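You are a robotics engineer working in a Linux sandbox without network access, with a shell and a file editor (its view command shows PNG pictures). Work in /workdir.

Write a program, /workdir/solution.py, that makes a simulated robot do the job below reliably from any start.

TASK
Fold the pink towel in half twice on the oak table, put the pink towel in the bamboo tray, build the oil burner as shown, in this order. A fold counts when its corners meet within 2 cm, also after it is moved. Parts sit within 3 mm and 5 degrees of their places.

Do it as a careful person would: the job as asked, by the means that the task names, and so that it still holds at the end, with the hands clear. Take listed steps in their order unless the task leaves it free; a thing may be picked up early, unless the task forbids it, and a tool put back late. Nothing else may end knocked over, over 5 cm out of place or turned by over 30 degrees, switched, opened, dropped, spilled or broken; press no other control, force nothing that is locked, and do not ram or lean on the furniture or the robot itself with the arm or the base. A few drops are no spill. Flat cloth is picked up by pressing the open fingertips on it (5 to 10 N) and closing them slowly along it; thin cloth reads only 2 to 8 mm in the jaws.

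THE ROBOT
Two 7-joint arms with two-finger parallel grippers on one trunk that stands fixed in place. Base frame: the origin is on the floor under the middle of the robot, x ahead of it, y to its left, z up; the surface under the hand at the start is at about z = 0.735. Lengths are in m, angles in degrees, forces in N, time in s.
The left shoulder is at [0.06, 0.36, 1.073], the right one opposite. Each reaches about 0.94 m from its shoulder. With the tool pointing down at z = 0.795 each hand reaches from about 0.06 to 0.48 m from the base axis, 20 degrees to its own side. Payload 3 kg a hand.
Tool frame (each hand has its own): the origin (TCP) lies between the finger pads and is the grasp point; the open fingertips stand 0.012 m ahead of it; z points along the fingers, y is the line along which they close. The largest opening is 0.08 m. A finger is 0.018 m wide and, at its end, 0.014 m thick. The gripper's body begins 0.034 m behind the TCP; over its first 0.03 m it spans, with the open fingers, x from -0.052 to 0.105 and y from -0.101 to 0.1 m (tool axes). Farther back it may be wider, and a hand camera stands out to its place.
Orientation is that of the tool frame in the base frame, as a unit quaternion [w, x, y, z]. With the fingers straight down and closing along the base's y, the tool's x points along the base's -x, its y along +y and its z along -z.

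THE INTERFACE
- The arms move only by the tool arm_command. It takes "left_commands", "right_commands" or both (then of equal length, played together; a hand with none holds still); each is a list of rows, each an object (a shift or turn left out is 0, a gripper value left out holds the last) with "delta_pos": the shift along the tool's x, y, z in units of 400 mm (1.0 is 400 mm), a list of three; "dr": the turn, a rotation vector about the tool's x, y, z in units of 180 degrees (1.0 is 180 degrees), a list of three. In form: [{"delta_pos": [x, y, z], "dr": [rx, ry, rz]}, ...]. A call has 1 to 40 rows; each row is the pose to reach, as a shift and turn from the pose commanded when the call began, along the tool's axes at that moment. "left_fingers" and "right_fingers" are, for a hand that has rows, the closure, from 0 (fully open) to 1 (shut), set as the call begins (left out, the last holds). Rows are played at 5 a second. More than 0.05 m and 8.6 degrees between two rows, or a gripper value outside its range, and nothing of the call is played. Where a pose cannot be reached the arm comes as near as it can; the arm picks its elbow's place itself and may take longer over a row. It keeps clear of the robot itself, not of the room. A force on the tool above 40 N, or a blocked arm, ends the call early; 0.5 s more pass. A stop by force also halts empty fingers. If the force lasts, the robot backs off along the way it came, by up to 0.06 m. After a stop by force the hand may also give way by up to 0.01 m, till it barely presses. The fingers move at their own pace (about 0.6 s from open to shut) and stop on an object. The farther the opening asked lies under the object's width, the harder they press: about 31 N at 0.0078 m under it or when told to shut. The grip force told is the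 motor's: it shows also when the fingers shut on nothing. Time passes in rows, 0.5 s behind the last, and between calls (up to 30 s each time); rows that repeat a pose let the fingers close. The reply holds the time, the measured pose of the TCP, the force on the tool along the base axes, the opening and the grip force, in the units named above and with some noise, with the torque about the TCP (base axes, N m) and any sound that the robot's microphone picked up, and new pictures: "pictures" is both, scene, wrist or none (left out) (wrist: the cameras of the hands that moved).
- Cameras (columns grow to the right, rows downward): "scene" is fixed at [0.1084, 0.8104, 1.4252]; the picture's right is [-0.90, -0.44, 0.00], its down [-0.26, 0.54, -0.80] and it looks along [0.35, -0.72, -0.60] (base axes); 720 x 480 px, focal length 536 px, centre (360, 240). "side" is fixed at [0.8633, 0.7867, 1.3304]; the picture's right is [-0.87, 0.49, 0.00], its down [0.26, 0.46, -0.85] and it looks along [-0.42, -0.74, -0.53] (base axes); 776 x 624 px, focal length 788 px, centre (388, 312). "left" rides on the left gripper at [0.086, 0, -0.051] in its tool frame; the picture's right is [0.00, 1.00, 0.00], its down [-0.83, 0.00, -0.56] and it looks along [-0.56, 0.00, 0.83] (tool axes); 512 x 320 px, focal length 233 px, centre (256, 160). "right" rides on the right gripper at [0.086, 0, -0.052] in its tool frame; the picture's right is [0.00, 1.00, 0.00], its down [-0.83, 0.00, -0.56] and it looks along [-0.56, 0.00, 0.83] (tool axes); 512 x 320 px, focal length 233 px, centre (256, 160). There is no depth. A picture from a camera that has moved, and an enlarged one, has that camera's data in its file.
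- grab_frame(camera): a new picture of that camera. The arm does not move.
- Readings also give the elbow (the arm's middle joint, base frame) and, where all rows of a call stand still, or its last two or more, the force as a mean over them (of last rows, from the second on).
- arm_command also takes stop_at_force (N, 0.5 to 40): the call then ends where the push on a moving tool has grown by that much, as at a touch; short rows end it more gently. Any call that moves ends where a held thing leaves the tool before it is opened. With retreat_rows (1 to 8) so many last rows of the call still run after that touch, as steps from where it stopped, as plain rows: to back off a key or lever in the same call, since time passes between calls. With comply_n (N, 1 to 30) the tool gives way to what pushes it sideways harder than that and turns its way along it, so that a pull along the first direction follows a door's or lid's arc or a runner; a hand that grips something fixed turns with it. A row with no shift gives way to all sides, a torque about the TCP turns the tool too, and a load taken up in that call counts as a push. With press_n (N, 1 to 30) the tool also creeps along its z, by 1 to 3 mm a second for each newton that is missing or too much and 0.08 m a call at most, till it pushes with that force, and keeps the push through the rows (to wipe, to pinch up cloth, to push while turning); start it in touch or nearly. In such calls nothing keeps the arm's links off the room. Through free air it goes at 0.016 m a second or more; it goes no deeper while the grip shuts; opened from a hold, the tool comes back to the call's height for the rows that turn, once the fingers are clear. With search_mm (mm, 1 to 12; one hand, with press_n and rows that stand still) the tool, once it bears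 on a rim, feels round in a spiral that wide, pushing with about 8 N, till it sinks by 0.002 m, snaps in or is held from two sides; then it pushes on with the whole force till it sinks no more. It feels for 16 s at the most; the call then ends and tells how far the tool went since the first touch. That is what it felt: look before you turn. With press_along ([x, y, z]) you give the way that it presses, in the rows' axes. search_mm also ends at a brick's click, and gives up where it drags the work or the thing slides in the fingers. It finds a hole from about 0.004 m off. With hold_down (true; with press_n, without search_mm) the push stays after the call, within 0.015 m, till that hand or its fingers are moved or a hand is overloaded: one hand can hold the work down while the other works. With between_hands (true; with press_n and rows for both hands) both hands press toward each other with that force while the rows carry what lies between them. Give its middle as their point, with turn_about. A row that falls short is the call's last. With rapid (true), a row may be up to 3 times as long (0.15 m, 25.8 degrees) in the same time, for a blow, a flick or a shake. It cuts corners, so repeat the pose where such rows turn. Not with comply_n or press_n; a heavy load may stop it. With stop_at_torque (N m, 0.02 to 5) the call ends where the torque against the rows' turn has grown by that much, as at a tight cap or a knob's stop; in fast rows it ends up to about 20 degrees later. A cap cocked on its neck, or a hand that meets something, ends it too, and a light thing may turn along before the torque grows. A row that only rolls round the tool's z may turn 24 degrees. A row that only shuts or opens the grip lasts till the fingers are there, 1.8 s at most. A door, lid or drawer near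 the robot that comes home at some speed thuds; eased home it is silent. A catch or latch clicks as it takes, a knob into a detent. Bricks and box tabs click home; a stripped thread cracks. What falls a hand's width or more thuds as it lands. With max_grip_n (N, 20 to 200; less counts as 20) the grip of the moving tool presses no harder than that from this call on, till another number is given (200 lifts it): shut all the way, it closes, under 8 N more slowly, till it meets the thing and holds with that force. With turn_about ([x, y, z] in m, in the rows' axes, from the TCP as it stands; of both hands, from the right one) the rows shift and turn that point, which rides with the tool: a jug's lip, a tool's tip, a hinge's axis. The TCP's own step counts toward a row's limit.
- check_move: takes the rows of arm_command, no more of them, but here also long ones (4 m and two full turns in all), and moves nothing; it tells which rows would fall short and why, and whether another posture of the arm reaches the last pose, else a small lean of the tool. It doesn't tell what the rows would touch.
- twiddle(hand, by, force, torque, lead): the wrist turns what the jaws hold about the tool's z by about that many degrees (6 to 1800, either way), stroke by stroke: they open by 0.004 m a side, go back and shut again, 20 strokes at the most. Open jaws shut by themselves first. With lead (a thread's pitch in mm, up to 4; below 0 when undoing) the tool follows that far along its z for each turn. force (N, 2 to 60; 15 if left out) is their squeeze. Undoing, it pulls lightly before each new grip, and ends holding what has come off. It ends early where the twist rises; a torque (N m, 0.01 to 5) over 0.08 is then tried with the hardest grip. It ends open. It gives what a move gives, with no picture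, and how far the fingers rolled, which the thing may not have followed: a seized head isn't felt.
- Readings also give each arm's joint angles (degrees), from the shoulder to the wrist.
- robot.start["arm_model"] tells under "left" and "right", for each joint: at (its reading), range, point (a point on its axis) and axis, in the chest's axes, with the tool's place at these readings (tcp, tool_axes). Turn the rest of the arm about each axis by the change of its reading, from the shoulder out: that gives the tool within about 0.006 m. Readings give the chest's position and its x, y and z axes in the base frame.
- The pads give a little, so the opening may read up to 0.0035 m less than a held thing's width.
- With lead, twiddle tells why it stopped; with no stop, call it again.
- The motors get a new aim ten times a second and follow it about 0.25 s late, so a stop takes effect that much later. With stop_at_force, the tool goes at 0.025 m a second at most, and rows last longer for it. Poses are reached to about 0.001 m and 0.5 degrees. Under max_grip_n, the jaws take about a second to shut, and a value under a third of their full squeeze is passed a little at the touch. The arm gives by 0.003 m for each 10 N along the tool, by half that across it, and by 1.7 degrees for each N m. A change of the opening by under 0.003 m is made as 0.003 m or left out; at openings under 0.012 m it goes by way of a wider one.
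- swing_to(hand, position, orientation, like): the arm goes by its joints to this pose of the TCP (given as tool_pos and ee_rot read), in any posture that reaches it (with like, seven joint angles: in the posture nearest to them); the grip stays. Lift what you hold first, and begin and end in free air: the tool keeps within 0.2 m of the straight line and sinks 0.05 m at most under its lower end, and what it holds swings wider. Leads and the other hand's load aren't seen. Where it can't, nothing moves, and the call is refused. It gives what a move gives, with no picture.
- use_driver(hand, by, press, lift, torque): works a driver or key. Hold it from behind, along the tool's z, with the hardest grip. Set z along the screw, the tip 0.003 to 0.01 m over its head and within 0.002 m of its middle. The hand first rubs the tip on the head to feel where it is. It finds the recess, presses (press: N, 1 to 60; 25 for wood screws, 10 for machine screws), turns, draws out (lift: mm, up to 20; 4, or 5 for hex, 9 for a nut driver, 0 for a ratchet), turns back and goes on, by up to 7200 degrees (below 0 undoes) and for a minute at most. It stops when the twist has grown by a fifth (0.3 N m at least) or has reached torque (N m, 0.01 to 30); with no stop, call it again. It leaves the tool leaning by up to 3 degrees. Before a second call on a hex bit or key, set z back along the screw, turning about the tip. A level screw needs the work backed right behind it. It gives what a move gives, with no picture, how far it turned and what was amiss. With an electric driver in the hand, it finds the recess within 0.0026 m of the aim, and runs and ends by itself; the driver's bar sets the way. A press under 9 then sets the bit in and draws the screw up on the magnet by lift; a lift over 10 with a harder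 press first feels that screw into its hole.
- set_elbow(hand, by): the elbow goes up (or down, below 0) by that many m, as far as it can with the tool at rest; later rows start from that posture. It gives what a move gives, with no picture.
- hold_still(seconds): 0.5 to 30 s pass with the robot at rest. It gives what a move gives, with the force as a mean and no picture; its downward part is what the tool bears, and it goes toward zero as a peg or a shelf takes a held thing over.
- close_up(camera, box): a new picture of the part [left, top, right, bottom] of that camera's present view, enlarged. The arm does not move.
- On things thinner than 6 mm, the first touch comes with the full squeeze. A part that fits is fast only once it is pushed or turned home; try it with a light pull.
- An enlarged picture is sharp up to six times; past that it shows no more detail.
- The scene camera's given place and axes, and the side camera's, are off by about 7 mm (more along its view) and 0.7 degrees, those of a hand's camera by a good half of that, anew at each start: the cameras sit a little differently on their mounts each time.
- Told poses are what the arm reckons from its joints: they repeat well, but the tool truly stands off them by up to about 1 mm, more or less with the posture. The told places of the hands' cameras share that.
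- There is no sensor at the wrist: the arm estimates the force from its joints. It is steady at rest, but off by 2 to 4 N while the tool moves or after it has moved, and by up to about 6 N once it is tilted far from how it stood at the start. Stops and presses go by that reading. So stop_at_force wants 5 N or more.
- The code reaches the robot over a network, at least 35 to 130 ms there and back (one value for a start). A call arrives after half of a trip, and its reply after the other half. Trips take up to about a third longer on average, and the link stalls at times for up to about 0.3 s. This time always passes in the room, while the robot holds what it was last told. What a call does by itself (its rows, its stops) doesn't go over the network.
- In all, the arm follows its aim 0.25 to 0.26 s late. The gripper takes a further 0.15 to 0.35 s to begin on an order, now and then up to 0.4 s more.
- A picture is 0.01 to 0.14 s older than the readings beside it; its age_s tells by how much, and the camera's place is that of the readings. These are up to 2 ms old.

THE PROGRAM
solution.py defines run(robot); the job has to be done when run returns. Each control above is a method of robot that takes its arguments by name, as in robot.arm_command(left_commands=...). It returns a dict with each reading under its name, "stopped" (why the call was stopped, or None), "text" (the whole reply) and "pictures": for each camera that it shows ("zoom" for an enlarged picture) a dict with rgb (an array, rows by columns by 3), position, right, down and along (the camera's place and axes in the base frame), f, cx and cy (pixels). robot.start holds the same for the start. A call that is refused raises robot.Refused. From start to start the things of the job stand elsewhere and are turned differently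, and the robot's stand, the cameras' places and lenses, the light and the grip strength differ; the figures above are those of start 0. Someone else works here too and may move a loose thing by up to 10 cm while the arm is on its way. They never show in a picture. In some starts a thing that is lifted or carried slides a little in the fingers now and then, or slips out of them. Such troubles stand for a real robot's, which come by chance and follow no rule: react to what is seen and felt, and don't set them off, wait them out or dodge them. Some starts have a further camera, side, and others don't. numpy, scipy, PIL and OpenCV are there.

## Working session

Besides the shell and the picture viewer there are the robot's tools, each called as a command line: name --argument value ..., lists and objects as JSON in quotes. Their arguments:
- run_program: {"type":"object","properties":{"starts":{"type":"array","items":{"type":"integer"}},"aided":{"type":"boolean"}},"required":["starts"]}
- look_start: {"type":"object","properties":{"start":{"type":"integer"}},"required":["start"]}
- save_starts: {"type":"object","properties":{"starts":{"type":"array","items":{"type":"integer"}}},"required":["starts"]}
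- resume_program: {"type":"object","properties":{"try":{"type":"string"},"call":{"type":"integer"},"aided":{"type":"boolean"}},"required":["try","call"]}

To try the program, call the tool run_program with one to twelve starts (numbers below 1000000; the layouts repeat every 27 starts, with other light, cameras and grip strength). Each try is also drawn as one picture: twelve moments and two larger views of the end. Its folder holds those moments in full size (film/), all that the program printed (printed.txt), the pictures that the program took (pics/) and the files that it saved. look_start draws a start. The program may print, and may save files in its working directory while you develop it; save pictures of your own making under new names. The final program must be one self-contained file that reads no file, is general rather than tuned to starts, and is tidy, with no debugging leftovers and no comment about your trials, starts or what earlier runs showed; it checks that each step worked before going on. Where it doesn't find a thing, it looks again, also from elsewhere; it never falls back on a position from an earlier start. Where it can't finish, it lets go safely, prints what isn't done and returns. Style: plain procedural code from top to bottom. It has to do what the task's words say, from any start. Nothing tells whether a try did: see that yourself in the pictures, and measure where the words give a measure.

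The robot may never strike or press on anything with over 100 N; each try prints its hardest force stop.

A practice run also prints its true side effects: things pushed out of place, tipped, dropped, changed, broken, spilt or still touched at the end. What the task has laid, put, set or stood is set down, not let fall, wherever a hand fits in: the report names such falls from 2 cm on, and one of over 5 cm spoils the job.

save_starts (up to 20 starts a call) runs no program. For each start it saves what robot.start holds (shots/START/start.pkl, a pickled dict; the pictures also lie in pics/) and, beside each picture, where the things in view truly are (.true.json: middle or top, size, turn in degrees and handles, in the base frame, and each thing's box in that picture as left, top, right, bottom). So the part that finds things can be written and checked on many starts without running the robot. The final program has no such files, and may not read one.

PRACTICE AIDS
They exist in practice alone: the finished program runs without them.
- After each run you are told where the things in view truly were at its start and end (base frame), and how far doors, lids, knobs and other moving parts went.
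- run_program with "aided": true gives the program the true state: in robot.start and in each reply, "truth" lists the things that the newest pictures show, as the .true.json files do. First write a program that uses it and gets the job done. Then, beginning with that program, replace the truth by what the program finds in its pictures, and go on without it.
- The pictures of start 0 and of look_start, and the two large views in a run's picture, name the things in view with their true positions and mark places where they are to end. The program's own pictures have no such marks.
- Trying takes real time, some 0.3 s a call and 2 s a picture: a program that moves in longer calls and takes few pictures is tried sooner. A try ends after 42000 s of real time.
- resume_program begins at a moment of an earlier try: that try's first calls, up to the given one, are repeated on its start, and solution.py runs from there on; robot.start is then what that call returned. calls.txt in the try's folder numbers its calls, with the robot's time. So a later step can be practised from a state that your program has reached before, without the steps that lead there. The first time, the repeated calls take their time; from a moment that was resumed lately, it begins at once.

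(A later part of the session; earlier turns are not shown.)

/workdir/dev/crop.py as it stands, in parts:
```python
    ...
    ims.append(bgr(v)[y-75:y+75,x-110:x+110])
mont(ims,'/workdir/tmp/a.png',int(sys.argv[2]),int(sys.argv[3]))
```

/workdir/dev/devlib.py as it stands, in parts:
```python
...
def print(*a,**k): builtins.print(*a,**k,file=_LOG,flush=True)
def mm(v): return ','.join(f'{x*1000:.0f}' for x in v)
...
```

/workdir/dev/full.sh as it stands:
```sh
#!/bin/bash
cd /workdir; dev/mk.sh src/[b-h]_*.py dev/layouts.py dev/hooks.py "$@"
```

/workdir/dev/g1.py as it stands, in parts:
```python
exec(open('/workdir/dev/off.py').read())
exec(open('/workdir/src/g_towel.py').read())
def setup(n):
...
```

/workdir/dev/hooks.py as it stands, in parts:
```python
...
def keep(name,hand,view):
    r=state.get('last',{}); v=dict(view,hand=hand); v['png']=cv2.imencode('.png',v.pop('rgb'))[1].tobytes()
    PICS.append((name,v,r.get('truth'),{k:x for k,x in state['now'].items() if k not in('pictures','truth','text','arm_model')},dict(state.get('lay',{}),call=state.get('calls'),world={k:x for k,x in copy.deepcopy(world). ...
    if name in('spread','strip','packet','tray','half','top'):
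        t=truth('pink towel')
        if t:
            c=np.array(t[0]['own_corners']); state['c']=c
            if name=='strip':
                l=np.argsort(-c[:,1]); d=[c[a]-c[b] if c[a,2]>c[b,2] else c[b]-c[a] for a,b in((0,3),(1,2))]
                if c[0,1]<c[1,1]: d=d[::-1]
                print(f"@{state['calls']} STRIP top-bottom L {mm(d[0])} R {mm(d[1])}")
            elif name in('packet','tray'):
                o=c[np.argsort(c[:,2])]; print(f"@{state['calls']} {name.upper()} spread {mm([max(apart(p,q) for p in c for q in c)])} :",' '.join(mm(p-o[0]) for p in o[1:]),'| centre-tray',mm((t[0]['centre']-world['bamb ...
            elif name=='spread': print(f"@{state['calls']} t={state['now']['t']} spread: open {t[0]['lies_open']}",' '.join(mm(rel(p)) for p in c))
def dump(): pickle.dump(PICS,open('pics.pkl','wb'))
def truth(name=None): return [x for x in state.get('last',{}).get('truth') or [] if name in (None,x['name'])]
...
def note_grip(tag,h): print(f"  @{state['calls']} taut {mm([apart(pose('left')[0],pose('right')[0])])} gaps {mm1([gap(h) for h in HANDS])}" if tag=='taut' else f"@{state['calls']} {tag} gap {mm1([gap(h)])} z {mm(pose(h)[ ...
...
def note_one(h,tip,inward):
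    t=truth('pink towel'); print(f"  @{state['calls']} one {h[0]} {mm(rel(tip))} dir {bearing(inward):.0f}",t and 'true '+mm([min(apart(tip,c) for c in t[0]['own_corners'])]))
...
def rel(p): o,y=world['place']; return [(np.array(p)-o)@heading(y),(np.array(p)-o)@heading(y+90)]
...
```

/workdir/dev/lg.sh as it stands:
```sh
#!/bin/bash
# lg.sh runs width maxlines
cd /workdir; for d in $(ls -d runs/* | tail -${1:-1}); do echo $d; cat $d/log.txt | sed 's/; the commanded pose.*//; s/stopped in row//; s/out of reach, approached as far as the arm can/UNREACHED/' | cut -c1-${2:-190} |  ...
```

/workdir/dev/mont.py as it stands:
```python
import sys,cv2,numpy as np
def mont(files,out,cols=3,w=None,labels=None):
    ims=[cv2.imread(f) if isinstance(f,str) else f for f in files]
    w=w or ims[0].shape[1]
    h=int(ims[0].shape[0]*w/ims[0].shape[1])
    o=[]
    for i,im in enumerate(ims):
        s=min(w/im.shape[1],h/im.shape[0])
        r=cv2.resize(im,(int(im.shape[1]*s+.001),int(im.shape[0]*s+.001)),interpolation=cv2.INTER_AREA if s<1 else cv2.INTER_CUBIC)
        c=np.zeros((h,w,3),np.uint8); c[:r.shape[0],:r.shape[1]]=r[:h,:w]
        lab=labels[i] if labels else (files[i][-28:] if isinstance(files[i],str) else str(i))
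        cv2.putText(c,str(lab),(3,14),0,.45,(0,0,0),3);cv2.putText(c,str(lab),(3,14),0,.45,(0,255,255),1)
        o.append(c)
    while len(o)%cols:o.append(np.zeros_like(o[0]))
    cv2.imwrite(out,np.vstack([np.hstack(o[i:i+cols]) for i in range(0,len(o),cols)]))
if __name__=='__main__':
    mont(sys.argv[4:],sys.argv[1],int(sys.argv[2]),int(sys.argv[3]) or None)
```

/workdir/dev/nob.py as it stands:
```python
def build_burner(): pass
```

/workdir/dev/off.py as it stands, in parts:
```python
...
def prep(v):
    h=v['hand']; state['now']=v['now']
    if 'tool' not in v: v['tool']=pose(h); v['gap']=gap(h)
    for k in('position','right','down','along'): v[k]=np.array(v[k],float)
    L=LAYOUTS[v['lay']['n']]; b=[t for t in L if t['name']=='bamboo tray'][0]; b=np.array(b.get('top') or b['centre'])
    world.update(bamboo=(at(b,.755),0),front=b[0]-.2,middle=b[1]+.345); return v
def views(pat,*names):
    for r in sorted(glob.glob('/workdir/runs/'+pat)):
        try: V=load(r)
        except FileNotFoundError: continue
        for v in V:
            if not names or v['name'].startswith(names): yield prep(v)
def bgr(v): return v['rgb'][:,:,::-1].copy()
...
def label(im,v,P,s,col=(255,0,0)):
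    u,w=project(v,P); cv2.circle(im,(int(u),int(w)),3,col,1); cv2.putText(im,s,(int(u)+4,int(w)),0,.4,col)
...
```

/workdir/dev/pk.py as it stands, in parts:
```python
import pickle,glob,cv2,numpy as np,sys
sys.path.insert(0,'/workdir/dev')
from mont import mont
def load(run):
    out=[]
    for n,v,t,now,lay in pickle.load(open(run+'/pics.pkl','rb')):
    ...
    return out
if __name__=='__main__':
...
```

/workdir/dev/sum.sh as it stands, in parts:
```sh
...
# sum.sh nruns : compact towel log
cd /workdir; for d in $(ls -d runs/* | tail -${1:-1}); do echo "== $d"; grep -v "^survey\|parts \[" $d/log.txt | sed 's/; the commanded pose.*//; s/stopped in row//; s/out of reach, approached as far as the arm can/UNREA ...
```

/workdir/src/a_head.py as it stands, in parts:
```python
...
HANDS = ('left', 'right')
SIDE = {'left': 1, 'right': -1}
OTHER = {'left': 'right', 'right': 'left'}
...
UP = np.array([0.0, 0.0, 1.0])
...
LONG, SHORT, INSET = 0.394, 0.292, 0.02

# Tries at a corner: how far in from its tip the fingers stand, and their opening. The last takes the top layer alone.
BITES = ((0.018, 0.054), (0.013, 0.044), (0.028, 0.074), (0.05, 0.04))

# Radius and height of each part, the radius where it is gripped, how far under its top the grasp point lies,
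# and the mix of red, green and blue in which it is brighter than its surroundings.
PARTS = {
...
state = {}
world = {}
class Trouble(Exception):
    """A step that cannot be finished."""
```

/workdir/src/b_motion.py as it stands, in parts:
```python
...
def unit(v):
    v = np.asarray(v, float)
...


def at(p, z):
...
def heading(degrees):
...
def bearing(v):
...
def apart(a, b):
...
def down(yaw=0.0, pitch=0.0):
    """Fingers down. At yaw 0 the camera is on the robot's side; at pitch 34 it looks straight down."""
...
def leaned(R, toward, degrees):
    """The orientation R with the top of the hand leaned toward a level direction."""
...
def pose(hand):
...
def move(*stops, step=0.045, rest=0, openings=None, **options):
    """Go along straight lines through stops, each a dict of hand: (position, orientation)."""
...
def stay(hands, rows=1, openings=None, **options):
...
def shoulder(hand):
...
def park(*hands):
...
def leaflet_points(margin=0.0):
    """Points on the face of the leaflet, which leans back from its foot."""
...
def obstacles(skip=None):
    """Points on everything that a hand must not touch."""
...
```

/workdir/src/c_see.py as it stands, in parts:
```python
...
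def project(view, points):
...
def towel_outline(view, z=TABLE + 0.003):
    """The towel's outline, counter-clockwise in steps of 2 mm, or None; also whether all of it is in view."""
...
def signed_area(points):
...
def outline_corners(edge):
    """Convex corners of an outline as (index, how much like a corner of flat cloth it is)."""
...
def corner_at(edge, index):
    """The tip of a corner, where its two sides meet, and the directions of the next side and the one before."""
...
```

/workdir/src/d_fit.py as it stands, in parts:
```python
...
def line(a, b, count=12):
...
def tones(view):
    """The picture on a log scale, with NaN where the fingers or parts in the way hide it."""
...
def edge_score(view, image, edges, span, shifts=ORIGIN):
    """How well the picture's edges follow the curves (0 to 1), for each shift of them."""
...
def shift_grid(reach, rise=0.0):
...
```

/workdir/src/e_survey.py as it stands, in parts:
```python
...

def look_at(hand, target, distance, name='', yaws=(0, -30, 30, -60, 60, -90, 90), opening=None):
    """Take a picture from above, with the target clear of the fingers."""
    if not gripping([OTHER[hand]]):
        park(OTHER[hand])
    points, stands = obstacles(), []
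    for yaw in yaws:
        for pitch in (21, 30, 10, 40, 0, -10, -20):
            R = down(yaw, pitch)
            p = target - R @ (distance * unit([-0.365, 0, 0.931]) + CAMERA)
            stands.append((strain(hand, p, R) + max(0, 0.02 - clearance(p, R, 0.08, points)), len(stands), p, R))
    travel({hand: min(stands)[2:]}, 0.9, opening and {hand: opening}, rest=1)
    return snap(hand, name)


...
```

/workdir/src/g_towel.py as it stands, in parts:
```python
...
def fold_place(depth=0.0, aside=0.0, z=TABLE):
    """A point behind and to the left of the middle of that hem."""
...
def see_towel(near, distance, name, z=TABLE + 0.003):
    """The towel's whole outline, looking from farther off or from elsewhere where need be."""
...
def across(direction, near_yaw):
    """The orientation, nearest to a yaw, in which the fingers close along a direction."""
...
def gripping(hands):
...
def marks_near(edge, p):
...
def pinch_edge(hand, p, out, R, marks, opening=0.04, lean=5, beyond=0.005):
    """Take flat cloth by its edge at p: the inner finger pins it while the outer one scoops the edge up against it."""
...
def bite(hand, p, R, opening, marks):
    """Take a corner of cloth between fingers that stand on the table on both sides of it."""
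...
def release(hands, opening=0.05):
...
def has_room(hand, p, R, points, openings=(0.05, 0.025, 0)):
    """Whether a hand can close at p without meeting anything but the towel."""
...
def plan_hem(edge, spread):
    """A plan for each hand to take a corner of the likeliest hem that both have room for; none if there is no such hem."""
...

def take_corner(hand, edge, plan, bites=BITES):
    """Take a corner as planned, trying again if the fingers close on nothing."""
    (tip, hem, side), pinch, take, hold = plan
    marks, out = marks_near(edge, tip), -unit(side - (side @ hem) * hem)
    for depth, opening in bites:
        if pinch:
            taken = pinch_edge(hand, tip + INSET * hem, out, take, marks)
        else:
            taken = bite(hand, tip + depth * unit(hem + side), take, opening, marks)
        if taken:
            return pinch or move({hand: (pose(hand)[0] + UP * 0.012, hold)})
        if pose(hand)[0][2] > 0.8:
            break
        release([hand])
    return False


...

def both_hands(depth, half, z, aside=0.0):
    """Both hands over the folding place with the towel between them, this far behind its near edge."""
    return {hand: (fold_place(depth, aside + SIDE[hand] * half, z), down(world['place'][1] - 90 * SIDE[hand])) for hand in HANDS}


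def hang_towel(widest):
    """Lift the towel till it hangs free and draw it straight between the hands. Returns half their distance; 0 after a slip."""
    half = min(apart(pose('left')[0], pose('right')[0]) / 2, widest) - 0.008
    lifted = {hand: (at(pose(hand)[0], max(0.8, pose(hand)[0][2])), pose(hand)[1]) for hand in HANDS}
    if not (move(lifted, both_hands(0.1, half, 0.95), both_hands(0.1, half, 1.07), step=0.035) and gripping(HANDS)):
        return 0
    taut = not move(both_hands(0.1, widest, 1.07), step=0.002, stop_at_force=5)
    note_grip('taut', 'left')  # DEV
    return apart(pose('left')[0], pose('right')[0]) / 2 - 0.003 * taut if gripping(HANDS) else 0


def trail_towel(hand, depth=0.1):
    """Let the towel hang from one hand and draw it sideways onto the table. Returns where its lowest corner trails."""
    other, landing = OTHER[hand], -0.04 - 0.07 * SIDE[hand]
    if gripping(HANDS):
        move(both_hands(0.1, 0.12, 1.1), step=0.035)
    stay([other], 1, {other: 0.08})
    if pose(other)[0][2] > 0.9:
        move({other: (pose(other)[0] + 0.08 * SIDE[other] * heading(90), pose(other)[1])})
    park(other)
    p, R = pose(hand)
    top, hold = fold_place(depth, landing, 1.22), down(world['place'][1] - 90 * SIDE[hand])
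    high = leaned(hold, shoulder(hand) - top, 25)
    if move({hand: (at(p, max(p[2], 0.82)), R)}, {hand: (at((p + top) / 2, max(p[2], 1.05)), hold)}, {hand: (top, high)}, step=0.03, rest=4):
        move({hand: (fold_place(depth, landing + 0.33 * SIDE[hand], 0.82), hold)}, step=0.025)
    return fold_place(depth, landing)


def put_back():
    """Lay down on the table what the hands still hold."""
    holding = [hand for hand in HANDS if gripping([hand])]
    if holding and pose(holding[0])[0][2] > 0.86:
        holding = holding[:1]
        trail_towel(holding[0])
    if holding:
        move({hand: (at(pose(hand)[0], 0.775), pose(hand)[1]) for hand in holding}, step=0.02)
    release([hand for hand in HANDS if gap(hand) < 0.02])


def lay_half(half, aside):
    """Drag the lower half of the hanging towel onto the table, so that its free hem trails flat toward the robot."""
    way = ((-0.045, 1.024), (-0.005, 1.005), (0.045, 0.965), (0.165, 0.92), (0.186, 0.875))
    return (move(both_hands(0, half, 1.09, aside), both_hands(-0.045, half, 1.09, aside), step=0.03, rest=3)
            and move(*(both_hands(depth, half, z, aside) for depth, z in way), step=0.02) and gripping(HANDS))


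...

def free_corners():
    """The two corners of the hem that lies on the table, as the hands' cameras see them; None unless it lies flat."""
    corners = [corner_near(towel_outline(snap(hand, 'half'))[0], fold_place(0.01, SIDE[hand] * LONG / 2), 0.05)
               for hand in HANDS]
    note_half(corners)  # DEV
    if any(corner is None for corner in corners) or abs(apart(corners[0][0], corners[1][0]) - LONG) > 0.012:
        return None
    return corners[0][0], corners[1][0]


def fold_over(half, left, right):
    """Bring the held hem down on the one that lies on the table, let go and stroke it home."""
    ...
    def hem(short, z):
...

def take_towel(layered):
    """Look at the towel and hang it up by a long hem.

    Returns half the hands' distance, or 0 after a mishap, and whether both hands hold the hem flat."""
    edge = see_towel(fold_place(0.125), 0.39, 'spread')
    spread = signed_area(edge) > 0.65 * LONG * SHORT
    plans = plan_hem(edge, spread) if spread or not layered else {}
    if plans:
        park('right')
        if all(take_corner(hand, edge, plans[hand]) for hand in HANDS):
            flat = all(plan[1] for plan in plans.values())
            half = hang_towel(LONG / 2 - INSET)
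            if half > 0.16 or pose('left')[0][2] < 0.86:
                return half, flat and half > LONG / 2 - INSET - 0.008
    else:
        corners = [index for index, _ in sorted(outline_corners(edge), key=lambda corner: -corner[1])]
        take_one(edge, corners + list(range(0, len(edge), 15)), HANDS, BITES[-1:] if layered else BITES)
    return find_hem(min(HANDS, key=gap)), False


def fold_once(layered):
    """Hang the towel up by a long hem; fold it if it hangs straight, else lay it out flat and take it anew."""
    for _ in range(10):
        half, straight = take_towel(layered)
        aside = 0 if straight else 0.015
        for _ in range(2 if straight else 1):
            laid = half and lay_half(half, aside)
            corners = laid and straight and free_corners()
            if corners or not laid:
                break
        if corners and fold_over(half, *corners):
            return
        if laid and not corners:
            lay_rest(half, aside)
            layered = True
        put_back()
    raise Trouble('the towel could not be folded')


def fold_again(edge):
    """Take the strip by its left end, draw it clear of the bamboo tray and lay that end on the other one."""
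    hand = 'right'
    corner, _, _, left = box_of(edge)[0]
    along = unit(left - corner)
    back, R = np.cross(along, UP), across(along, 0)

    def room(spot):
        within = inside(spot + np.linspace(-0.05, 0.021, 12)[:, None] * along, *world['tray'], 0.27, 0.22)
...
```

resume_program --try "051_start9" --call 291 --aided true

```text
start 9: the program ran to its end; ended at 670 s after 36 calls; force stops 0; side effects: gt towel is still touched; picture: runs/053_start9/film.png
truly, at the start (base frame, m): pink towel middle [0.551, -0.072, 0.755], its own corners [[0.557, -0.003, 0.738], [0.43, -0.088, 0.738], [0.632, -0.184, 0.74], [0.612, 0.028, 0.738]], 32% lying open; oak table top [0.635, -0.09, 0.735], turned -90.0 degrees; bamboo tray top [0.495, -0.435, 0.74], turned -90.0 degrees; burner base middle [0.639, 0.158, 0.746], turned -91.0 degrees; unlit tealight middle [0.477, 0.103, 0.747], turned -171.0 degrees; burner chimney middle [0.54, 0.225, 0.773], turned -91.0 degrees; oil dish middle [0.407, 0.398, 0.745], turned -107.0 degrees; geranium oil bottle middle [0.376, 0.122, 0.765], turned -135.0 degrees; geranium oil bottle middle [0.47, 0.206, 0.769], turned -174.0 degrees; burner parts tray middle [0.561, 0.17, 0.739], turned -91.0 degrees; oil burner leaflet middle [0.844, -0.188, 0.868], turned -93.0 degrees; bamboo tray middle [0.495, -0.435, 0.745], turned -90.0 degrees
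truly, at the end (base frame, m): pink towel middle [0.461, -0.096, 0.932], its own corners [[0.436, 0.1, 1.062], [0.485, -0.286, 1.058], [0.501, -0.292, 0.795], [0.439, 0.101, 0.796]], 12% lying open; oak table top [0.635, -0.09, 0.735], turned -90.0 degrees; burner base middle [0.639, 0.158, 0.746], turned -91.0 degrees; unlit tealight middle [0.515, 0.166, 0.747], turned -151.0 degrees; burner chimney middle [0.535, 0.325, 0.769], turned -91.0 degrees; oil dish middle [0.407, 0.398, 0.745], turned -107.0 degrees; geranium oil bottle middle [0.376, 0.245, 0.765], turned -136.0 degrees; geranium oil bottle middle [0.475, 0.245, 0.769], turned -174.0 degrees; burner parts tray middle [0.561, 0.17, 0.739], turned -91.0 degrees; bamboo tray middle [0.495, -0.435, 0.745], turned -90.0 degrees; oil burner leaflet middle [0.844, -0.188, 0.868], turned -93.0 degrees
```

```bash
cd /workdir && dev/lg.sh 1 200 20; ls $(ls -d runs/* | tail -1)/pics | head -3
```

```text
runs/053_start9
slow x 7 5 True
fast x 9 4 True
fast z 9 5 True
rapid x 7 5 True
rapid z 11 9 True
END t 670.4 calls 36
339_zoom.json
339_zoom.png
343_left.json
```

```bash
cd /workdir && python3 - <<'E'
s=open('/workdir/src/g_towel.py').read()
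def sub(a,b,new):
    global s
    i=s.index(a); j=s.index(b) if b else len(s)
    s=s[:i]+new+s[j:]
sub('def take_corner','def both_hands','''def take_corner(hand, edge, plan):
    """Take a corner as planned, trying again if the fingers close on nothing."""
    (tip, hem, side), pinch, take, hold = plan
    marks, out = marks_near(edge, tip), -unit(side - (side @ hem) * hem)
    for depth in (0.018, 0.013, 0.028):
        if pinch:
            taken = pinch_edge(hand, tip + INSET * hem, out, take, marks)
        else:
            taken = bite(hand, tip + depth * unit(hem + side), take, 2 * depth + 0.018, marks)
        if taken:
            return pinch or move({hand: (pose(hand)[0] + UP * 0.012, hold)})
        if pose(hand)[0][2] > 0.8:
            break
        release([hand])
    return False


def take_one(edge, indices, hands):
    """Take the first of these corners of an outline that one of these hands has room for."""
    points = obstacles()
    for index in indices:
        tip, ahead, behind = corner = corner_at(edge, index)
        inward = unit(ahead + behind)
        for hand in hands[::1 if tip[1] > fold_place()[1] else -1]:
            R = across(np.cross(inward, UP), -60 * SIDE[hand])
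            if has_room(hand, at(tip + INSET * inward, 0.752), R, points):
                note_one(hand, tip, inward)  # DEV
                make_way(OTHER[hand])
                return take_corner(hand, edge, (corner, False, R, R))
    return False


def take_next(hand, near, toward):
    """While the other hand holds the towel, take the corner that trails farthest toward a point."""
    edge = towel_outline(look_at(hand, near, 0.3, 'tip', opening=0.08))[0]
    corners = [] if edge is None else outline_corners(edge)
    indices = [index for index, _ in corners if apart(edge[index], pose(OTHER[hand])[0]) > 0.185]
    return take_one(edge, sorted(indices, key=lambda index: apart(edge[index], toward))[:1], [hand])


''')
sub('def hang_towel','def put_back','''def hang_towel(widest):
    """Lift the towel, draw it straight between the hands and shake it out. Returns half their distance; 0 after a slip."""
    half = min(apart(pose('left')[0], pose('right')[0]) / 2, widest) - 0.008
    lifted = {hand: (at(pose(hand)[0], max(0.8, pose(hand)[0][2])), pose(hand)[1]) for hand in HANDS}
    if not (move(lifted, both_hands(0.1, half, 0.95), both_hands(0.1, half, 1.07), step=0.035) and gripping(HANDS)):
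        return 0
    taut = not move(both_hands(0.1, widest, 1.07), step=0.002, stop_at_force=5)
    note_grip('taut', 'left')  # DEV
    half = apart(pose('left')[0], pose('right')[0]) / 2 - 0.003 * taut
    move(*(both_hands(depth, half, 1.07) for depth in (0.14, 0.1, 0.06, 0.1) * 2), step=0.048, rest=5)
    return half if gripping(HANDS) else 0


def trail_towel(hand, depth=0.1):
    """Let the towel hang from one hand and draw it sideways onto the table. Returns where its lowest corner trails."""
    other, landing = OTHER[hand], -0.03 - 0.1 * SIDE[hand]
    if gripping(HANDS):
        move(both_hands(0.1, 0.12, 1.1), step=0.035)
    stay([other], 1, {other: 0.08})
    park(other)
    p, R = pose(hand)
    top, hold = fold_place(depth, landing, 1.225), down(world['place'][1] - 90 * SIDE[hand])
    high = leaned(hold, shoulder(hand) - top, 25)
    if move({hand: (at(p, max(p[2], 0.82)), R)}, {hand: (at((p + top) / 2, max(p[2], 1.05)), hold)}, {hand: (top, high)}, step=0.03, rest=4):
        way = ((0.06, 1.195, high), (0.11, 1.16, high), (0.35, 0.85, hold))
        move(*({hand: (fold_place(depth, landing + run * SIDE[hand], z), R)} for run, z, R in way), step=0.025)
    return fold_place(depth, landing)


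''')
sub('def lay_half','def free_corners','''def lay_half(half, aside, longer=0.0):
    """Drag the lower half of the hanging towel onto the table, so that its free hem trails flat toward the robot."""
    way = ((-0.045, 1.024), (-0.005, 1.005), (0.045, 0.965), (0.165, 0.92), (0.186, 0.875))
    return (move(*(both_hands(depth + 0.3 * longer, half, 1.09 + longer, aside) for depth in (0, -0.045)), step=0.03, rest=3)
            and move(*(both_hands(min(depth + 0.3 * longer, farthest()), half, z + longer, aside) for depth, z in way), step=0.02)
            and gripping(HANDS))


def farthest():
    """How far back the leaflet lets the hands lay the towel."""
    return np.clip(((leaflet_points() - fold_place()) @ heading(world['place'][1])).min() - 0.095, 0.186, 0.275)


def find_hem(hand):
    """Work round the towel, one hand keeping its corner while the other takes the next, till they hold a long hem.

    Returns half the hands' distance, or 0 if that fails."""
    for turn in range(8):
        hand = hand if gripping([hand]) else OTHER[hand]
        if not gripping([hand]):
            break
        other, side = OTHER[hand], SIDE[hand]
        half = apart(pose(hand)[0], pose(other)[0]) / 2
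        aside, longer = min(-0.06 * side, 0.19 - half), 0.1 * (half < 0.143)
        beside = gripping(HANDS) and lay_half(half, aside, longer)
        if beside:
            move(both_hands(farthest(), half, 0.82 + longer, aside), step=0.025)
            release([other])
            move({hand: both_hands(farthest(), 0.22, 0.82)[hand]}, step=0.025)
            near, toward = fold_place(0.06, 0.05 * side), fold_place(-0.1, 0.3 * side)
        elif gripping([hand]):
            near = trail_towel(hand, 0.1 - 0.03 * (turn % 2))
            toward = near - 0.2 * side * heading(90)
        if gripping([hand]) and take_next(other, near, toward):
            hand, half = other, hang_towel(0.24)
            if beside and 0.16 < half < 0.195:
                return half
    return 0


''')
sub('def take_towel','def fold_again','''def take_towel(layered):
    """Look at the towel and hang it up by a long hem; if its corners may lie on each other, begin with one hand.

    Returns half the hands' distance, or 0 after a mishap, and whether both hands hold the hem flat."""
    edge = see_towel(fold_place(0.125), 0.39, 'spread')
    spread = signed_area(edge) > 0.62 * LONG * SHORT
    plans = plan_hem(edge, spread) if spread or not layered else {}
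    if plans:
        park('right')
        if all(take_corner(hand, edge, plans[hand]) for hand in HANDS):
            half = hang_towel(LONG / 2 - INSET)
            if half > 0.143 or pose('left')[0][2] < 0.86:
                return half, half > LONG / 2 - INSET - 0.008 and all(plan[1] for plan in plans.values())
    else:
        corners = [index for index, _ in sorted(outline_corners(edge), key=lambda corner: -corner[1])]
        take_one(edge, corners + list(range(0, len(edge), 15)), HANDS)
    return find_hem(min(HANDS, key=gap)), False


def fold_once(layered):
    """Hang the towel up by a long hem; fold it if it hangs straight, else lay it out flat and take it anew."""
    for _ in range(10):
        half, straight = take_towel(layered)
        aside = 0 if straight else 0.015
        for _ in range(2 if straight else 1):
            laid = half and lay_half(half, aside)
            corners = laid and straight and free_corners()
            if corners or not laid:
                break
        if corners and fold_over(half, *corners):
            return
        if laid and not corners:
            move(both_hands(farthest(), half, 0.82, aside), step=0.025)
            layered = True
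        put_back()
    raise Trouble('the towel could not be folded')


''')
open('/workdir/src/g_towel.py','w').write(s)
s=open('/workdir/src/e_survey.py').read()
s=s.replace("    if not gripping([OTHER[hand]]):\n        park(OTHER[hand])\n    points, stands","    make_way(OTHER[hand])\n    points, stands")
s=s.replace("def look_at(",'''def make_way(hand):
    if not gripping([hand]):
        park(hand)


def look_at(''')
open('/workdir/src/e_survey.py','w').write(s)
s=open('/workdir/src/a_head.py').read()
i=s.index("\n# Tries at a corner"); j=s.index("\n# Radius and height"); s=s[:i]+s[j:]
open('/workdir/src/a_head.py','w').write(s)
s=open('/workdir/dev/hooks.py').read()
i=s.index("            if name=='strip':"); j=s.index("            elif name=='spread'")
s=s[:i]+'''            if name=='strip':
                l=np.argsort(c[:,1]); r=sorted(l[:2],key=lambda k:c[k,2]); l=sorted(l[2:],key=lambda k:-c[k,2]); state['roles']=o=r+l; q=np.array([rel(p) for p in c])
                print(f"@{state['calls']} STRIP L {mm(q[o[2]]-q[o[3]])} R {mm(q[o[1]]-q[o[0]])}")
            elif name in('packet','tray'):
                o=state.get('roles',np.argsort(c[:,2])); off=(t[0]['centre']-world['bamboo'][0])[:2]; tr=abs(off[1])<.1
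                q=np.array([(p[1],-p[0]) if tr else rel(p) for p in c])[o]
                print(f"@{state['calls']} {'TRAY' if tr else 'PACKET'} spread {mm([max(apart(p,q) for p in c for q in c)])} :",' '.join(mm(p-q[0]) for p in q[1:]),'| at',mm(off))
'''+s[j:]
open('/workdir/dev/hooks.py','w').write(s)
E
dev/full.sh dev/nob.py
```

```text
(no output)
```

run_program --starts '[9,14,0,1]' --aided true

```text
start 9: the program ran to its end; ended at 1079 s after 513 calls; force stops 0; side effects: none; picture: runs/054_start9/film.png
truly, at the start (base frame, m): pink towel middle [0.551, -0.072, 0.755], its own corners [[0.557, -0.003, 0.738], [0.43, -0.088, 0.738], [0.632, -0.184, 0.74], [0.612, 0.028, 0.738]], 32% lying open; oak table top [0.635, -0.09, 0.735], turned -90.0 degrees; bamboo tray top [0.495, -0.435, 0.74], turned -90.0 degrees; burner base middle [0.639, 0.158, 0.746], turned -91.0 degrees; unlit tealight middle [0.477, 0.103, 0.747], turned -171.0 degrees; burner chimney middle [0.54, 0.225, 0.773], turned -91.0 degrees; oil dish middle [0.407, 0.398, 0.745], turned -107.0 degrees; geranium oil bottle middle [0.376, 0.122, 0.765], turned -135.0 degrees; geranium oil bottle middle [0.47, 0.206, 0.769], turned -174.0 degrees; burner parts tray middle [0.561, 0.17, 0.739], turned -91.0 degrees; oil burner leaflet middle [0.844, -0.188, 0.868], turned -93.0 degrees; bamboo tray middle [0.495, -0.435, 0.745], turned -90.0 degrees
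truly, at the end (base frame, m): pink towel middle [0.515, -0.422, 0.753], its own corners [[0.604, -0.503, 0.748], [0.585, -0.497, 0.748], [0.597, -0.506, 0.743], [0.597, -0.511, 0.758]], 26% lying open; oak table top [0.635, -0.09, 0.735], turned -90.0 degrees; bamboo tray top [0.495, -0.435, 0.74], turned -90.0 degrees; burner base middle [0.639, 0.158, 0.746], turned -91.0 degrees; unlit tealight middle [0.515, 0.165, 0.747], turned -74.0 degrees; burner chimney middle [0.535, 0.326, 0.769], turned -92.0 degrees; oil dish middle [0.407, 0.398, 0.745], turned -107.0 degrees; geranium oil bottle middle [0.376, 0.245, 0.765], turned -138.0 degrees; geranium oil bottle middle [0.475, 0.246, 0.769], turned -174.0 degrees; bamboo tray middle [0.495, -0.435, 0.745], turned -90.0 degrees

start 14: the program ran to its end; ended at 2584 s after 1215 calls; force stops 0; side effects: none; picture: runs/054_start14/film.png
truly, at the start (base frame, m): pink towel middle [0.593, 0.058, 0.754], its own corners [[0.547, 0.117, 0.738], [0.511, -0.036, 0.738], [0.724, 0.027, 0.74], [0.595, 0.181, 0.751]], 32% lying open; oak table top [0.635, 0.06, 0.735], turned -90.0 degrees; bamboo tray top [0.495, -0.285, 0.74], turned -90.0 degrees; burner base middle [0.618, 0.281, 0.746], turned -89.0 degrees; unlit tealight middle [0.499, 0.272, 0.747], turned 32.0 degrees; burner chimney middle [0.517, 0.343, 0.773], turned -89.0 degrees; oil dish middle [0.338, 0.194, 0.745], turned 5.0 degrees; geranium oil bottle middle [0.365, 0.315, 0.765], turned 80.0 degrees; geranium oil bottle middle [0.386, 0.573, 0.765], turned -41.0 degrees; bamboo tray middle [0.495, -0.285, 0.745], turned -90.0 degrees; burner parts tray middle [0.54, 0.289, 0.739], turned -89.0 degrees; oil burner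 leaflet middle [0.839, 0.116, 0.868], turned -92.0 degrees
truly, at the end (base frame, m): pink towel middle [0.567, 0.041, 0.746], its own corners [[0.577, -0.159, 0.738], [0.612, 0.193, 0.77], [0.414, 0.216, 0.742], [0.575, -0.047, 0.738]], 55% lying open; oak table top [0.635, 0.06, 0.735], turned -90.0 degrees; bamboo tray top [0.495, -0.285, 0.74], turned -90.0 degrees; burner base middle [0.633, 0.288, 0.746], turned -88.0 degrees; unlit tealight middle [0.519, 0.334, 0.747], turned 11.0 degrees; burner chimney middle [0.518, 0.442, 0.769], turned -88.0 degrees; oil dish middle [0.458, 0.502, 0.745], turned -125.0 degrees; geranium oil bottle middle [0.398, 0.421, 0.765], turned 80.0 degrees; geranium oil bottle middle [0.386, 0.573, 0.765], turned -41.0 degrees; face scrub tube middle [0.564, -0.712, 1.125], turned -179.0 degrees; face scrub tube middle [0.647, -0.71, 1.125], turned -179.0 degrees; face scrub tube middle [0.562, -0.771, 1.125], turned -178.0 degrees; face scrub tube middle [0.476, -0.773, 1.125], turned 178.0 degrees; face scrub tube middle [0.725, -0.711, 1.125], turned 179.0 degrees; face scrub tube middle [0.646, -0.773, 1.125], turned 178.0 degrees; face scrub tube middle [0.728, -0.773, 1.125], turned -178.0 degrees

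start 0: the program ran to its end; ended at 262 s after 133 calls; force stops 0; side effects: none; picture: runs/054_start0/film.png
truly, at the start (base frame, m): pink towel middle [0.484, -0.147, 0.753], its own corners [[0.47, -0.075, 0.738], [0.367, -0.191, 0.738], [0.59, -0.236, 0.739], [0.556, -0.022, 0.741]], 35% lying open; oak table top [0.585, -0.09, 0.735], turned -90.0 degrees; bamboo tray top [0.445, -0.435, 0.74], turned -90.0 degrees; burner base middle [0.614, 0.238, 0.746], turned -92.0 degrees; unlit tealight middle [0.39, 0.401, 0.743], turned -6.0 degrees; burner chimney middle [0.358, -0.028, 0.769], turned 52.0 degrees; oil dish middle [0.312, 0.264, 0.745], turned 124.0 degrees; geranium oil bottle middle [0.543, 0.287, 0.769], turned 17.0 degrees; geranium oil bottle middle [0.442, 0.479, 0.765], turned 49.0 degrees; oil burner leaflet middle [0.792, -0.172, 0.868], turned -92.0 degrees; burner parts tray middle [0.536, 0.251, 0.739], turned -92.0 degrees; bamboo tray middle [0.445, -0.435, 0.745], turned -90.0 degrees; succulent middle [0.908, 0.45, 0.824], turned -90.0 degrees
truly, at the end (base frame, m): pink towel middle [0.464, -0.429, 0.752], its own corners [[0.558, -0.494, 0.749], [0.543, -0.51, 0.756], [0.556, -0.509, 0.743], [0.544, -0.517, 0.761]], 26% lying open; oak table top [0.585, -0.09, 0.735], turned -90.0 degrees; bamboo tray top [0.445, -0.435, 0.74], turned -90.0 degrees; burner base middle [0.614, 0.238, 0.746], turned -92.0 degrees; unlit tealight middle [0.39, 0.401, 0.743], turned -6.0 degrees; burner chimney middle [0.447, 0.254, 0.773], turned 52.0 degrees; oil dish middle [0.312, 0.264, 0.745], turned 124.0 degrees; geranium oil bottle middle [0.543, 0.287, 0.769], turned 17.0 degrees; geranium oil bottle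 middle [0.442, 0.479, 0.765], turned 49.0 degrees; bamboo tray middle [0.445, -0.435, 0.745], turned -90.0 degrees; face scrub tube middle [0.597, -0.86, 1.125], turned -179.0 degrees; burner parts tray middle [0.536, 0.251, 0.739], turned -92.0 degrees; face scrub tube middle [0.676, -0.86, 1.125], turned 179.0 degrees

start 1: the program ran to its end; ended at 777 s after 405 calls; force stops 0; side effects: none; picture: runs/054_start1/film.png
truly, at the start (base frame, m): pink towel middle [0.536, 0.004, 0.754], its own corners [[0.547, 0.069, 0.738], [0.411, -0.007, 0.738], [0.619, -0.118, 0.739], [0.653, 0.107, 0.739]], 34% lying open; oak table top [0.585, 0.01, 0.735], turned -90.0 degrees; bamboo tray top [0.445, -0.335, 0.74], turned -90.0 degrees; burner base middle [0.513, 0.345, 0.746], turned -90.0 degrees; unlit tealight middle [0.645, 0.399, 0.743], turned 32.0 degrees; burner chimney middle [0.366, 0.42, 0.773], turned 127.0 degrees; oil dish middle [0.405, 0.155, 0.745], turned 31.0 degrees; geranium oil bottle middle [0.413, 0.292, 0.769], turned 34.0 degrees; geranium oil bottle middle [0.333, 0.206, 0.765], turned -178.0 degrees; burner parts tray middle [0.435, 0.355, 0.739], turned -90.0 degrees; oil burner leaflet middle [0.785, 0.061, 0.868], turned -81.0 degrees; bamboo tray middle [0.445, -0.335, 0.745], turned -90.0 degrees
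truly, at the end (base frame, m): pink towel middle [0.465, -0.319, 0.754], its own corners [[0.547, -0.414, 0.75], [0.476, -0.4, 0.743], [0.542, -0.41, 0.743], [0.565, -0.399, 0.743]], 26% lying open; oak table top [0.585, 0.01, 0.735], turned -90.0 degrees; bamboo tray top [0.445, -0.335, 0.74], turned -90.0 degrees; burner base middle [0.513, 0.345, 0.746], turned -90.0 degrees; unlit tealight middle [0.645, 0.399, 0.743], turned 32.0 degrees; burner chimney middle [0.366, 0.42, 0.773], turned 127.0 degrees; oil dish middle [0.624, 0.292, 0.745], turned 31.0 degrees; geranium oil bottle middle [0.406, 0.331, 0.769], turned 34.0 degrees; geranium oil bottle middle [0.426, 0.492, 0.765], turned -178.0 degrees; burner parts tray middle [0.435, 0.355, 0.739], turned -90.0 degrees; bamboo tray middle [0.445, -0.335, 0.745], turned -90.0 degrees; rose toner bottle middle [0.534, -0.766, 0.832], turned 142.0 degrees; rose toner bottle middle [0.458, -0.763, 0.832], turned 167.0 degrees; rose toner bottle middle [0.606, -0.767, 0.832], turned 168.0 degrees; rose toner bottle middle [0.679, -0.763, 0.832], turned -171.0 degrees; hand cream tube middle [0.359, -0.757, 0.812], turned -178.0 degrees
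truly, parts that move: till cash key slides from 0 (shut) to 2 (open) mm: -0 at the start, -0 to -0 on the way, -0 at the end
```

```bash
cd /workdir && cat > dev/ts.sh <<'E'
#!/bin/bash
# ts.sh nruns maxlines : terse towel log
cd /workdir; for d in $(ls -d runs/* | tail -${1:-1}); do echo "== $d"; grep -v "^survey\|parts \[" $d/log.txt | sed -E 's/; the commanded pose.*//; s/stopped in row//; s/out of reach, approached as far as the arm can/UNREACHED/; s/ \(1 is at the shoulder\)//; s/@[0-9]* [a-z]* [lr] yaws [-0-9,]* pitch [-0-9]* dz [-0-9.]* //g; s/[lr] shift [-0-9,]* \([0-9.]*\)//g; s/unwind ([lr]) \[[^]]*\] *to [lr] \[[^]]*\]/U\1/; s/[lr] \[[-0-9]+, [-0-9]+, -?[0-9]{1,2}, [^]]*\]//g; s/ z 75[0-3]//; s/@[0-9]+ (bite|edge) gap/\1/; s/ gaps [0-9.,]*//; s/ t=[0-9.]*//; s/ +/ /g' | awk '{k=$0; sub(/@[0-9]+/,"",k); if(k!=p) print; p=k}' | head -${2:-60} | awk '{if($0~/spread:|STRIP|PACKET|TRAY|END|Not|Trace/) printf "\n%s",$0; else printf " ;%s",$0} END{print ""}' | sed 's/; */;/g' | grep .; done
E
chmod +x dev/ts.sh; dev/ts.sh 4
```

```text
== runs/054_start0
@36 spread: open 0.35 109,20 -8,-82 208,-154 201,62 ;hem 2.12 179,-196 203,63 len 259 q 0.49 0.75 BB ;bite 3.8 ;bite 4.6 ;@55 taut 307
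@65 spread: open 0.75 -1,181 8,-211 248,-97 211,186 ;hem 2.76 -2,180 6,-215 len 395 q 0.86 0.82 PP ;edge 4.2 ;edge 5.6 ;@86 taut 353 ;half ['-11,201 err -1,2', '-11,-198 err -2,-0'] ;Ul
@101 STRIP L 10,-12 R -1,12 ;box 409,161 fill 0.93 ;spot D 71 room 14 edge 10.9 ;top 4,6 rim gap 43
@117 PACKET spread 28 : -1,12 18,-7 7,1 | at -9,264 ;box 208,165 fill 0.92 ;bite 9.5
@132 TRAY spread 27 : -1,13 15,-2 -8,12 | at 18,5 ;box 208,167 fill 0.90
END t 262.3 calls 133
== runs/054_start1
@58 spread: open 0.34 209,71 71,-0 275,-118 316,106 ;hem 2.81 252,-139 318,108 len 256 q 0.81 0.85 -B ;@58 one r 252,-139 dir 94 true 31 ;bite 6.5 ;@71 one l 137,45 dir -85 true 1 ;bite 4.9 ;@82 taut 479 ;@91 one r 153,10 dir 3 true 3 ;bite 12.2 z 759 ;@101 taut 227 ;[@109 left hand UNREACHED: row 10 (row 10: the arm would meet the other arm;short by 0.015 m and 5.0 degrees)] ;Ul ;[@112 left hand UNREACHED: row 9 (row 9: the arm would meet the other arm;short by 0.016 m and 1.0 degrees)] ;@113 one l 74,-103 dir 19 true 2 ;[@114 left hand UNREACHED: row 1 (row 1: the arm would meet the other arm;short by 0.04 m and 7.0 degrees)] ;Ul ;[@117 left hand UNREACHED: row 10 (row 10: the arm would meet the other arm;short by 0.024 m and 1.0 degrees)] ;[@119 left hand UNREACHED: row 1 (row 1: the arm would meet the other arm;short by 0.035 m and 0.0 degrees)] ;[@120 left hand UNREACHED: row 1 (row 1: the arm would meet the other arm;short by 0.039 m and 0.0 degrees)] ;[@121 left hand UNREACHED: row 1 (row 1: the arm would meet the other arm;short by 0.04 m and 0.0 degrees)] ;[@135 left hand UNREACHED: row 1 (row 1: the arm would meet the other arm;short by 0.045 m and 0.0 degrees)] ;Ul ;@141 one l 50,-14 dir -79 true 7 ;bite 5.2 z 747 ;@151 taut 357 ;[@159 right hand UNREACHED: row 13 (row 13: the arm would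 meet the other arm;short by 0.012 m and 4.0 degrees)] ;[@160 right hand UNREACHED: row 1 (row 1: the arm would meet the other arm;short by 0.027 m and 0.0 degrees)] ;Ur ;[@162 right hand UNREACHED: row 10 (row 10: the arm would meet the other arm;short by 0.011 m and 1.0 degrees)] ;@163 one r 87,-82 dir 15 true 0 ;bite 5.5 ;@173 taut 354
@183 spread: open 0.49 298,-29 19,-120 209,-176 205,183 ;@183 one r 16,-122 dir 35 true 4 ;bite 4.4 ;@196 one l 57,119 dir -93 true 6 ;bite 3.9 z 748 ;@206 taut 480 ;@215 one r 89,23 dir 8 true 1 ;bite 4.9 ;@225 taut 254 ;[@233 left hand UNREACHED: row 10 (row 10: the arm would meet the other arm;short by 0.012 m and 4.0 degrees)] ;Ul ;[@236 left hand UNREACHED: row 9 (row 9: the arm would meet the other arm;short by 0.016 m and 1.0 degrees)] ;@237 one l 9,-75 dir 32 true 1 ;[@238 left hand UNREACHED: row 1 (row 1: the arm would meet the other arm;short by 0.008 m and 7.0 degrees)] ;Ul ;[@241 left hand UNREACHED: row 18 (row 18: the arm would meet the other arm;short by 0.016 m and 5.0 degrees)] ;[@243 left hand UNREACHED: row 1 (row 1: the arm would meet the other arm;short by 0.044 m and 0.0 degrees)] ;[@244 left hand UNREACHED: row 1 (row 1: the arm would meet the other arm;short by 0.04 m and 0.0 degrees)] ;[@259 left hand UNREACHED: row 1 (row 1: the arm would meet the other arm;short by 0.036 m and 0.0 degrees)] ;Ul ;@265 one l 57,53 dir -62 true 2 ;bite 4.9 ;@276 taut 480 ;[@284 right hand UNREACHED: row 13 (row 13: the arm would meet the other arm;short by 0.015 m and 4.0 degrees)] ;[@285 right hand UNREACHED: row 1 (row 1: the arm would meet the other arm;short by 0.031 m and 0.0 degrees)] ;Ur ;[@287 right hand UNREACHED: row 10 (row 10: the arm would meet the other arm;short by 0.016 m and 1.0 degrees)] ;@288 one r 83,14 dir 7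 true 2
== runs/054_start14
 ;Ul
@75 spread: open 0.32 193,97 175,-59 380,28 234,166 ;hem 1.96 397,-11 238,180 len 248 q 0.52 0.83 -- ;@75 one l 152,133 dir -55 true 55 ;Ur ;bite 4.0 z 758 ;@92 one r 46,-80 dir 49 true 1 ;bite 3.7 ;@103 taut 452 ;[@111 left hand UNREACHED: row 14 (row 14: the arm would meet the other arm;short by 0.011 m and 4.0 degrees)] ;Ul ;[@114 left hand UNREACHED: row 9 (row 9: the arm would meet the other arm;short by 0.008 m and 0.0 degrees)] ;@115 one l 79,-141 dir 1 true 2 ;[@116 left hand UNREACHED: row 1 (row 1: the arm would meet the other arm;short by 0.036 m and 5.0 degrees)] ;Ul ;[@119 left hand UNREACHED: row 10 (row 10: the arm would meet the other arm;short by 0.047 m and 0.0 degrees)] ;@125 one l 88,111 dir -93 true 2 ;bite 3.5 ;@135 taut 479 ;[@143 right hand UNREACHED: row 10 (row 10: the arm would meet the other arm;short by 0.024 m and 5.0 degrees)] ;Ur ;[@146 right hand UNREACHED: row 9 (row 9: the arm would meet the other arm;short by 0.035 m and 2.0 degrees)] ;@147 one r 88,45 dir -9 true 1 ;[@148 right hand UNREACHED: row 1 (row 1: the arm would meet the other arm;short by 0.034 m and 5.0 degrees)] ;Ur ;[@153 right hand UNREACHED: row 4 (row 4: the arm would meet the other arm;short by 0.031 m and 0.0 degrees)] ;[@154 right hand UNREACHED: row 1 (row 1: the arm would meet the other arm;short by 0.04 m and 0.0 degrees)] ;[@169 right hand UNREACHED: row 1 (row 1: the arm would meet the other arm;short by 0.044 m and 0.0 degrees)] ;Ur ;@175 one r 154,-179 dir 87 true 3 ;bite 3.6 z 747 ;@185 taut 480 ;[@193 left hand UNREACHED: row 13 (row 13: the arm would meet the other arm;short by 0.014 m and 5.0 degrees)] ;Ul ;[@196 left hand UNREACHED: row 9 (row 9: the arm would meet the other arm;short by 0.012 m and 1.0 degrees)] ;@197 one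 l 115,-121 dir -4 true 3 ;[@198 left hand UNREACHED: row 1 (row 1: the arm would meet the other arm;short by 0.042 m and 6.0 degrees)] ;Ul ;[@201 left hand UNREACHED: row 10 (row 10: the arm would meet the other arm;short by 0.027 m and 0.0 degrees)] ;[@203 left hand UNREACHED: row 1 (row 1: the arm would meet the other arm;short by 0.018 m and 0.0 degrees)] ;[@204 left hand UNREACHED: row 1 (row 1: the arm would meet the other arm;short by 0.039 m and 0.0 degrees)] ;Ul ;@210 one l 74,94 dir -80 true 0 ;bite 4.2 ;@220 taut 479 ;[@228 right hand UNREACHED: row 11 (row 11: the arm would meet the other arm;short by 0.022 m and 5.0 degrees)] ;Ur ;[@231 right hand UNREACHED: row 9 (row 9: the arm would meet the other arm;short by 0.025 m and 1.0 degrees)] ;@232 one r 88,56 dir -13 true 2 ;[@233 right hand UNREACHED: row 1 (row 1: the arm would meet the other arm;short by 0.034 m and 5.0 degrees)] ;Ur ;bite 4.4 ;@245 taut 253
@257 spread: open 0.46 124,141 151,-142 43,59 200,240 ;hem 3.42 154,-142 205,251 len 396 q 0.83 0.94 -B ;@257 one r 154,-142 dir 109 true 3 ;bite 4.0 ;@270 one l 39,72 dir -50 true 0 ;bite 4.0 ;@280 taut 480
== runs/054_start9
@69 spread: open 0.32 205,77 68,8 257,-112 263,101 ;hem 1.25 229,-141 209,143 len 285 q 0.46 0.68 BB ;bite 8.8 ;bite 4.8 ;@88 taut 353
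@98 spread: open 0.63 204,238 34,-96 270,-180 263,140 ;hem 1.63 150,216 33,-94 len 331 q 0.35 0.82 PP ;edge 5.7 z 755 ;[@116 2 (right hand): the held thing left the tool] ;edge 5.7 ;@119 taut 301
@129 spread: open 0.75 243,231 232,-147 5,-146 4,105 ;hem 2.37 14,179 4,-145 len 324 q 0.88 0.91 PP ;edge 12.6 z 754 ;edge 4.2 ;[@156 left hand UNREACHED: row 8 (row 8: the arm would meet the other arm;short by 0.013 m and 4.0 degrees)] ;Ul ;[@159 left hand UNREACHED: row 9 (row 9: the arm would meet the other arm;short by 0.013 m and 1.0 degrees)] ;@166 one l 132,39 dir -134 true 75 ;bite 7.6 ;@177 taut 470 ;@186 one r 107,-96 dir 36 true 2 ;bite 4.6 ;@196 taut 383
@206 spread: open 0.44 178,211 206,-142 60,-108 201,47 ;@206 one r 280,-147 dir 138 true 74 ;bite 6.9 ;@219 one l 92,21 dir -67 true 34 ;bite 7.6 ;@229 taut 357 ;@238 one r 138,-94 dir 17 true 49 ;bite 9.5 z 754 ;@248 taut 315 ;[@256 left hand UNREACHED: row 4 (row 4: the arm would meet the other arm;short by 0.025 m and 7.0 degrees)] ;Ul ;[@260 left hand UNREACHED: row 8 (row 8: the arm would meet the other arm;short by 0.031 m and 1.0 degrees)] ;@261 one l 60,117 dir -33 true 4 ;[@262 left hand UNREACHED: row 1 (row 1: the arm would meet the other arm;short by 0.038 m and 7.0 degrees)] ;[@263 left hand UNREACHED: row 1 (row 1: the arm would meet the other arm;short by 0.041 m and 0.0 degrees)] ;Ul ;@271 one l 54,-1 dir -53 true 36 ;bite 4.8 z 759 ;@281 taut 345 ;@290 one r 14,92 dir 5 true 2 ;bite 4.4 ;@300 taut 273 ;[@308 left hand UNREACHED: row 5 (row 5: the arm would meet the other arm;short by 0.011 m and 3.0 degrees)] ;[@309 left hand UNREACHED: row 1 (row 1: the arm would meet the other arm;short by 0.03 m and 0.0 degrees)] ;Ul ;[@311 left hand UNREACHED: row 8 (row 8: the arm would meet the other arm;short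 by 0.031 m and 1.0 degrees)] ;@312 one l 64,-13 dir 20 true 5 ;[@313 left hand UNREACHED: row 1 (row 1: the arm would meet the other arm;short by 0.04 m and 5.0 degrees)] ;Ul ;[@316 left hand UNREACHED: row 10 (row 10: the arm would meet the other arm;short by 0.009 m and 0.0 degrees)] ;[@318 left hand UNREACHED: row 1 (row 1: the arm would meet the other arm;short by 0.044 m and 0.0 degrees)] ;[@319 left hand UNREACHED: row 1 (row 1: the arm would meet the other arm;short by 0.02 m and 0.0 degrees)] ;[@320 left hand UNREACHED: row 1 (row 1: the arm would meet the other arm;short by 0.04 m and 0.0 degrees)] ;[@334 left hand UNREACHED: row 1 (row 1: the arm would meet the other arm;short by 0.041 m and 0.0 degrees)] ;Ul ;[@336 left hand UNREACHED: row 1 (row 1: the arm would meet the other arm;short by 0.024 m and 0.0 degrees)]
```

```bash
cd /workdir && cat > dev/g2.py <<'E'
exec(open('/workdir/dev/off.py').read())
exec(open('/workdir/src/g_towel.py').read())
def upper_tip(view):
    edge = towel_outline(view)[0]
    tips = sorted((index for index, _ in outline_corners(edge)), key=lambda index: apart(edge[index], fold_place(-0.2)))[:2]
    left, right = sorted(tips, key=lambda index: -edge[index, 1])
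    run = np.roll(edge, -left, 0)[:(right - left) % len(edge)+1]
    notch = run[np.argmax(np.cross(run - edge[left], edge[left] - edge[right])[:, 2])]
    image=tones(view); out=[]
    for index in (left,right):
        way=bearing(notch-edge[index])
        c=[(edge_score(view,image,line(notch+0.015*heading(a),notch+0.06*heading(a),24),1.5,shift_grid(0.003)).max(),a) for a in way+np.arange(-12,13,2)]
        out.append(max(c))
    return notch,out,edge[left],edge[right]
ims=[];lab=[]
for pat in('051_*','054_*'):
  for r in sorted(glob.glob('/workdir/runs/'+pat)):
    log=open(r+'/log.txt').read().split('\n'); import re
    for v in load(r):
        if v['name']!='tip': continue
        prep(v); world.update(v['lay']['world']); n=v['lay']['call']
        prev=[m for m in (re.search(r'@(\d+) (taut|one \w) (\d+)',l) for l in log) if m and int(m[1])<n]
        if not prev or prev[-1][2]!='taut' or int(prev[-1][3])<440: continue
        try: notch,out,l,rr=upper_tip(v)
        except Exception as e: continue
        im=bgr(v)
        for (s,a),c in zip(out,((255,0,0),(0,160,0))): label(im,v,notch+.075*heading(a),f'{s:.2f}',c)
        u,w=project(v,notch).astype(int); im=cv2.copyMakeBorder(im,100,100,100,100,0)[w+100-70:w+100+70,u:u+200]
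        ims.append(im); lab.append(f"{r[-10:].replace('_start','/')} @{n}")
print(len(ims)); mont(ims[:24],'/workdir/tmp/a.png',6,260,labels=lab)
E
python3 dev/g2.py
```

```text
33
```

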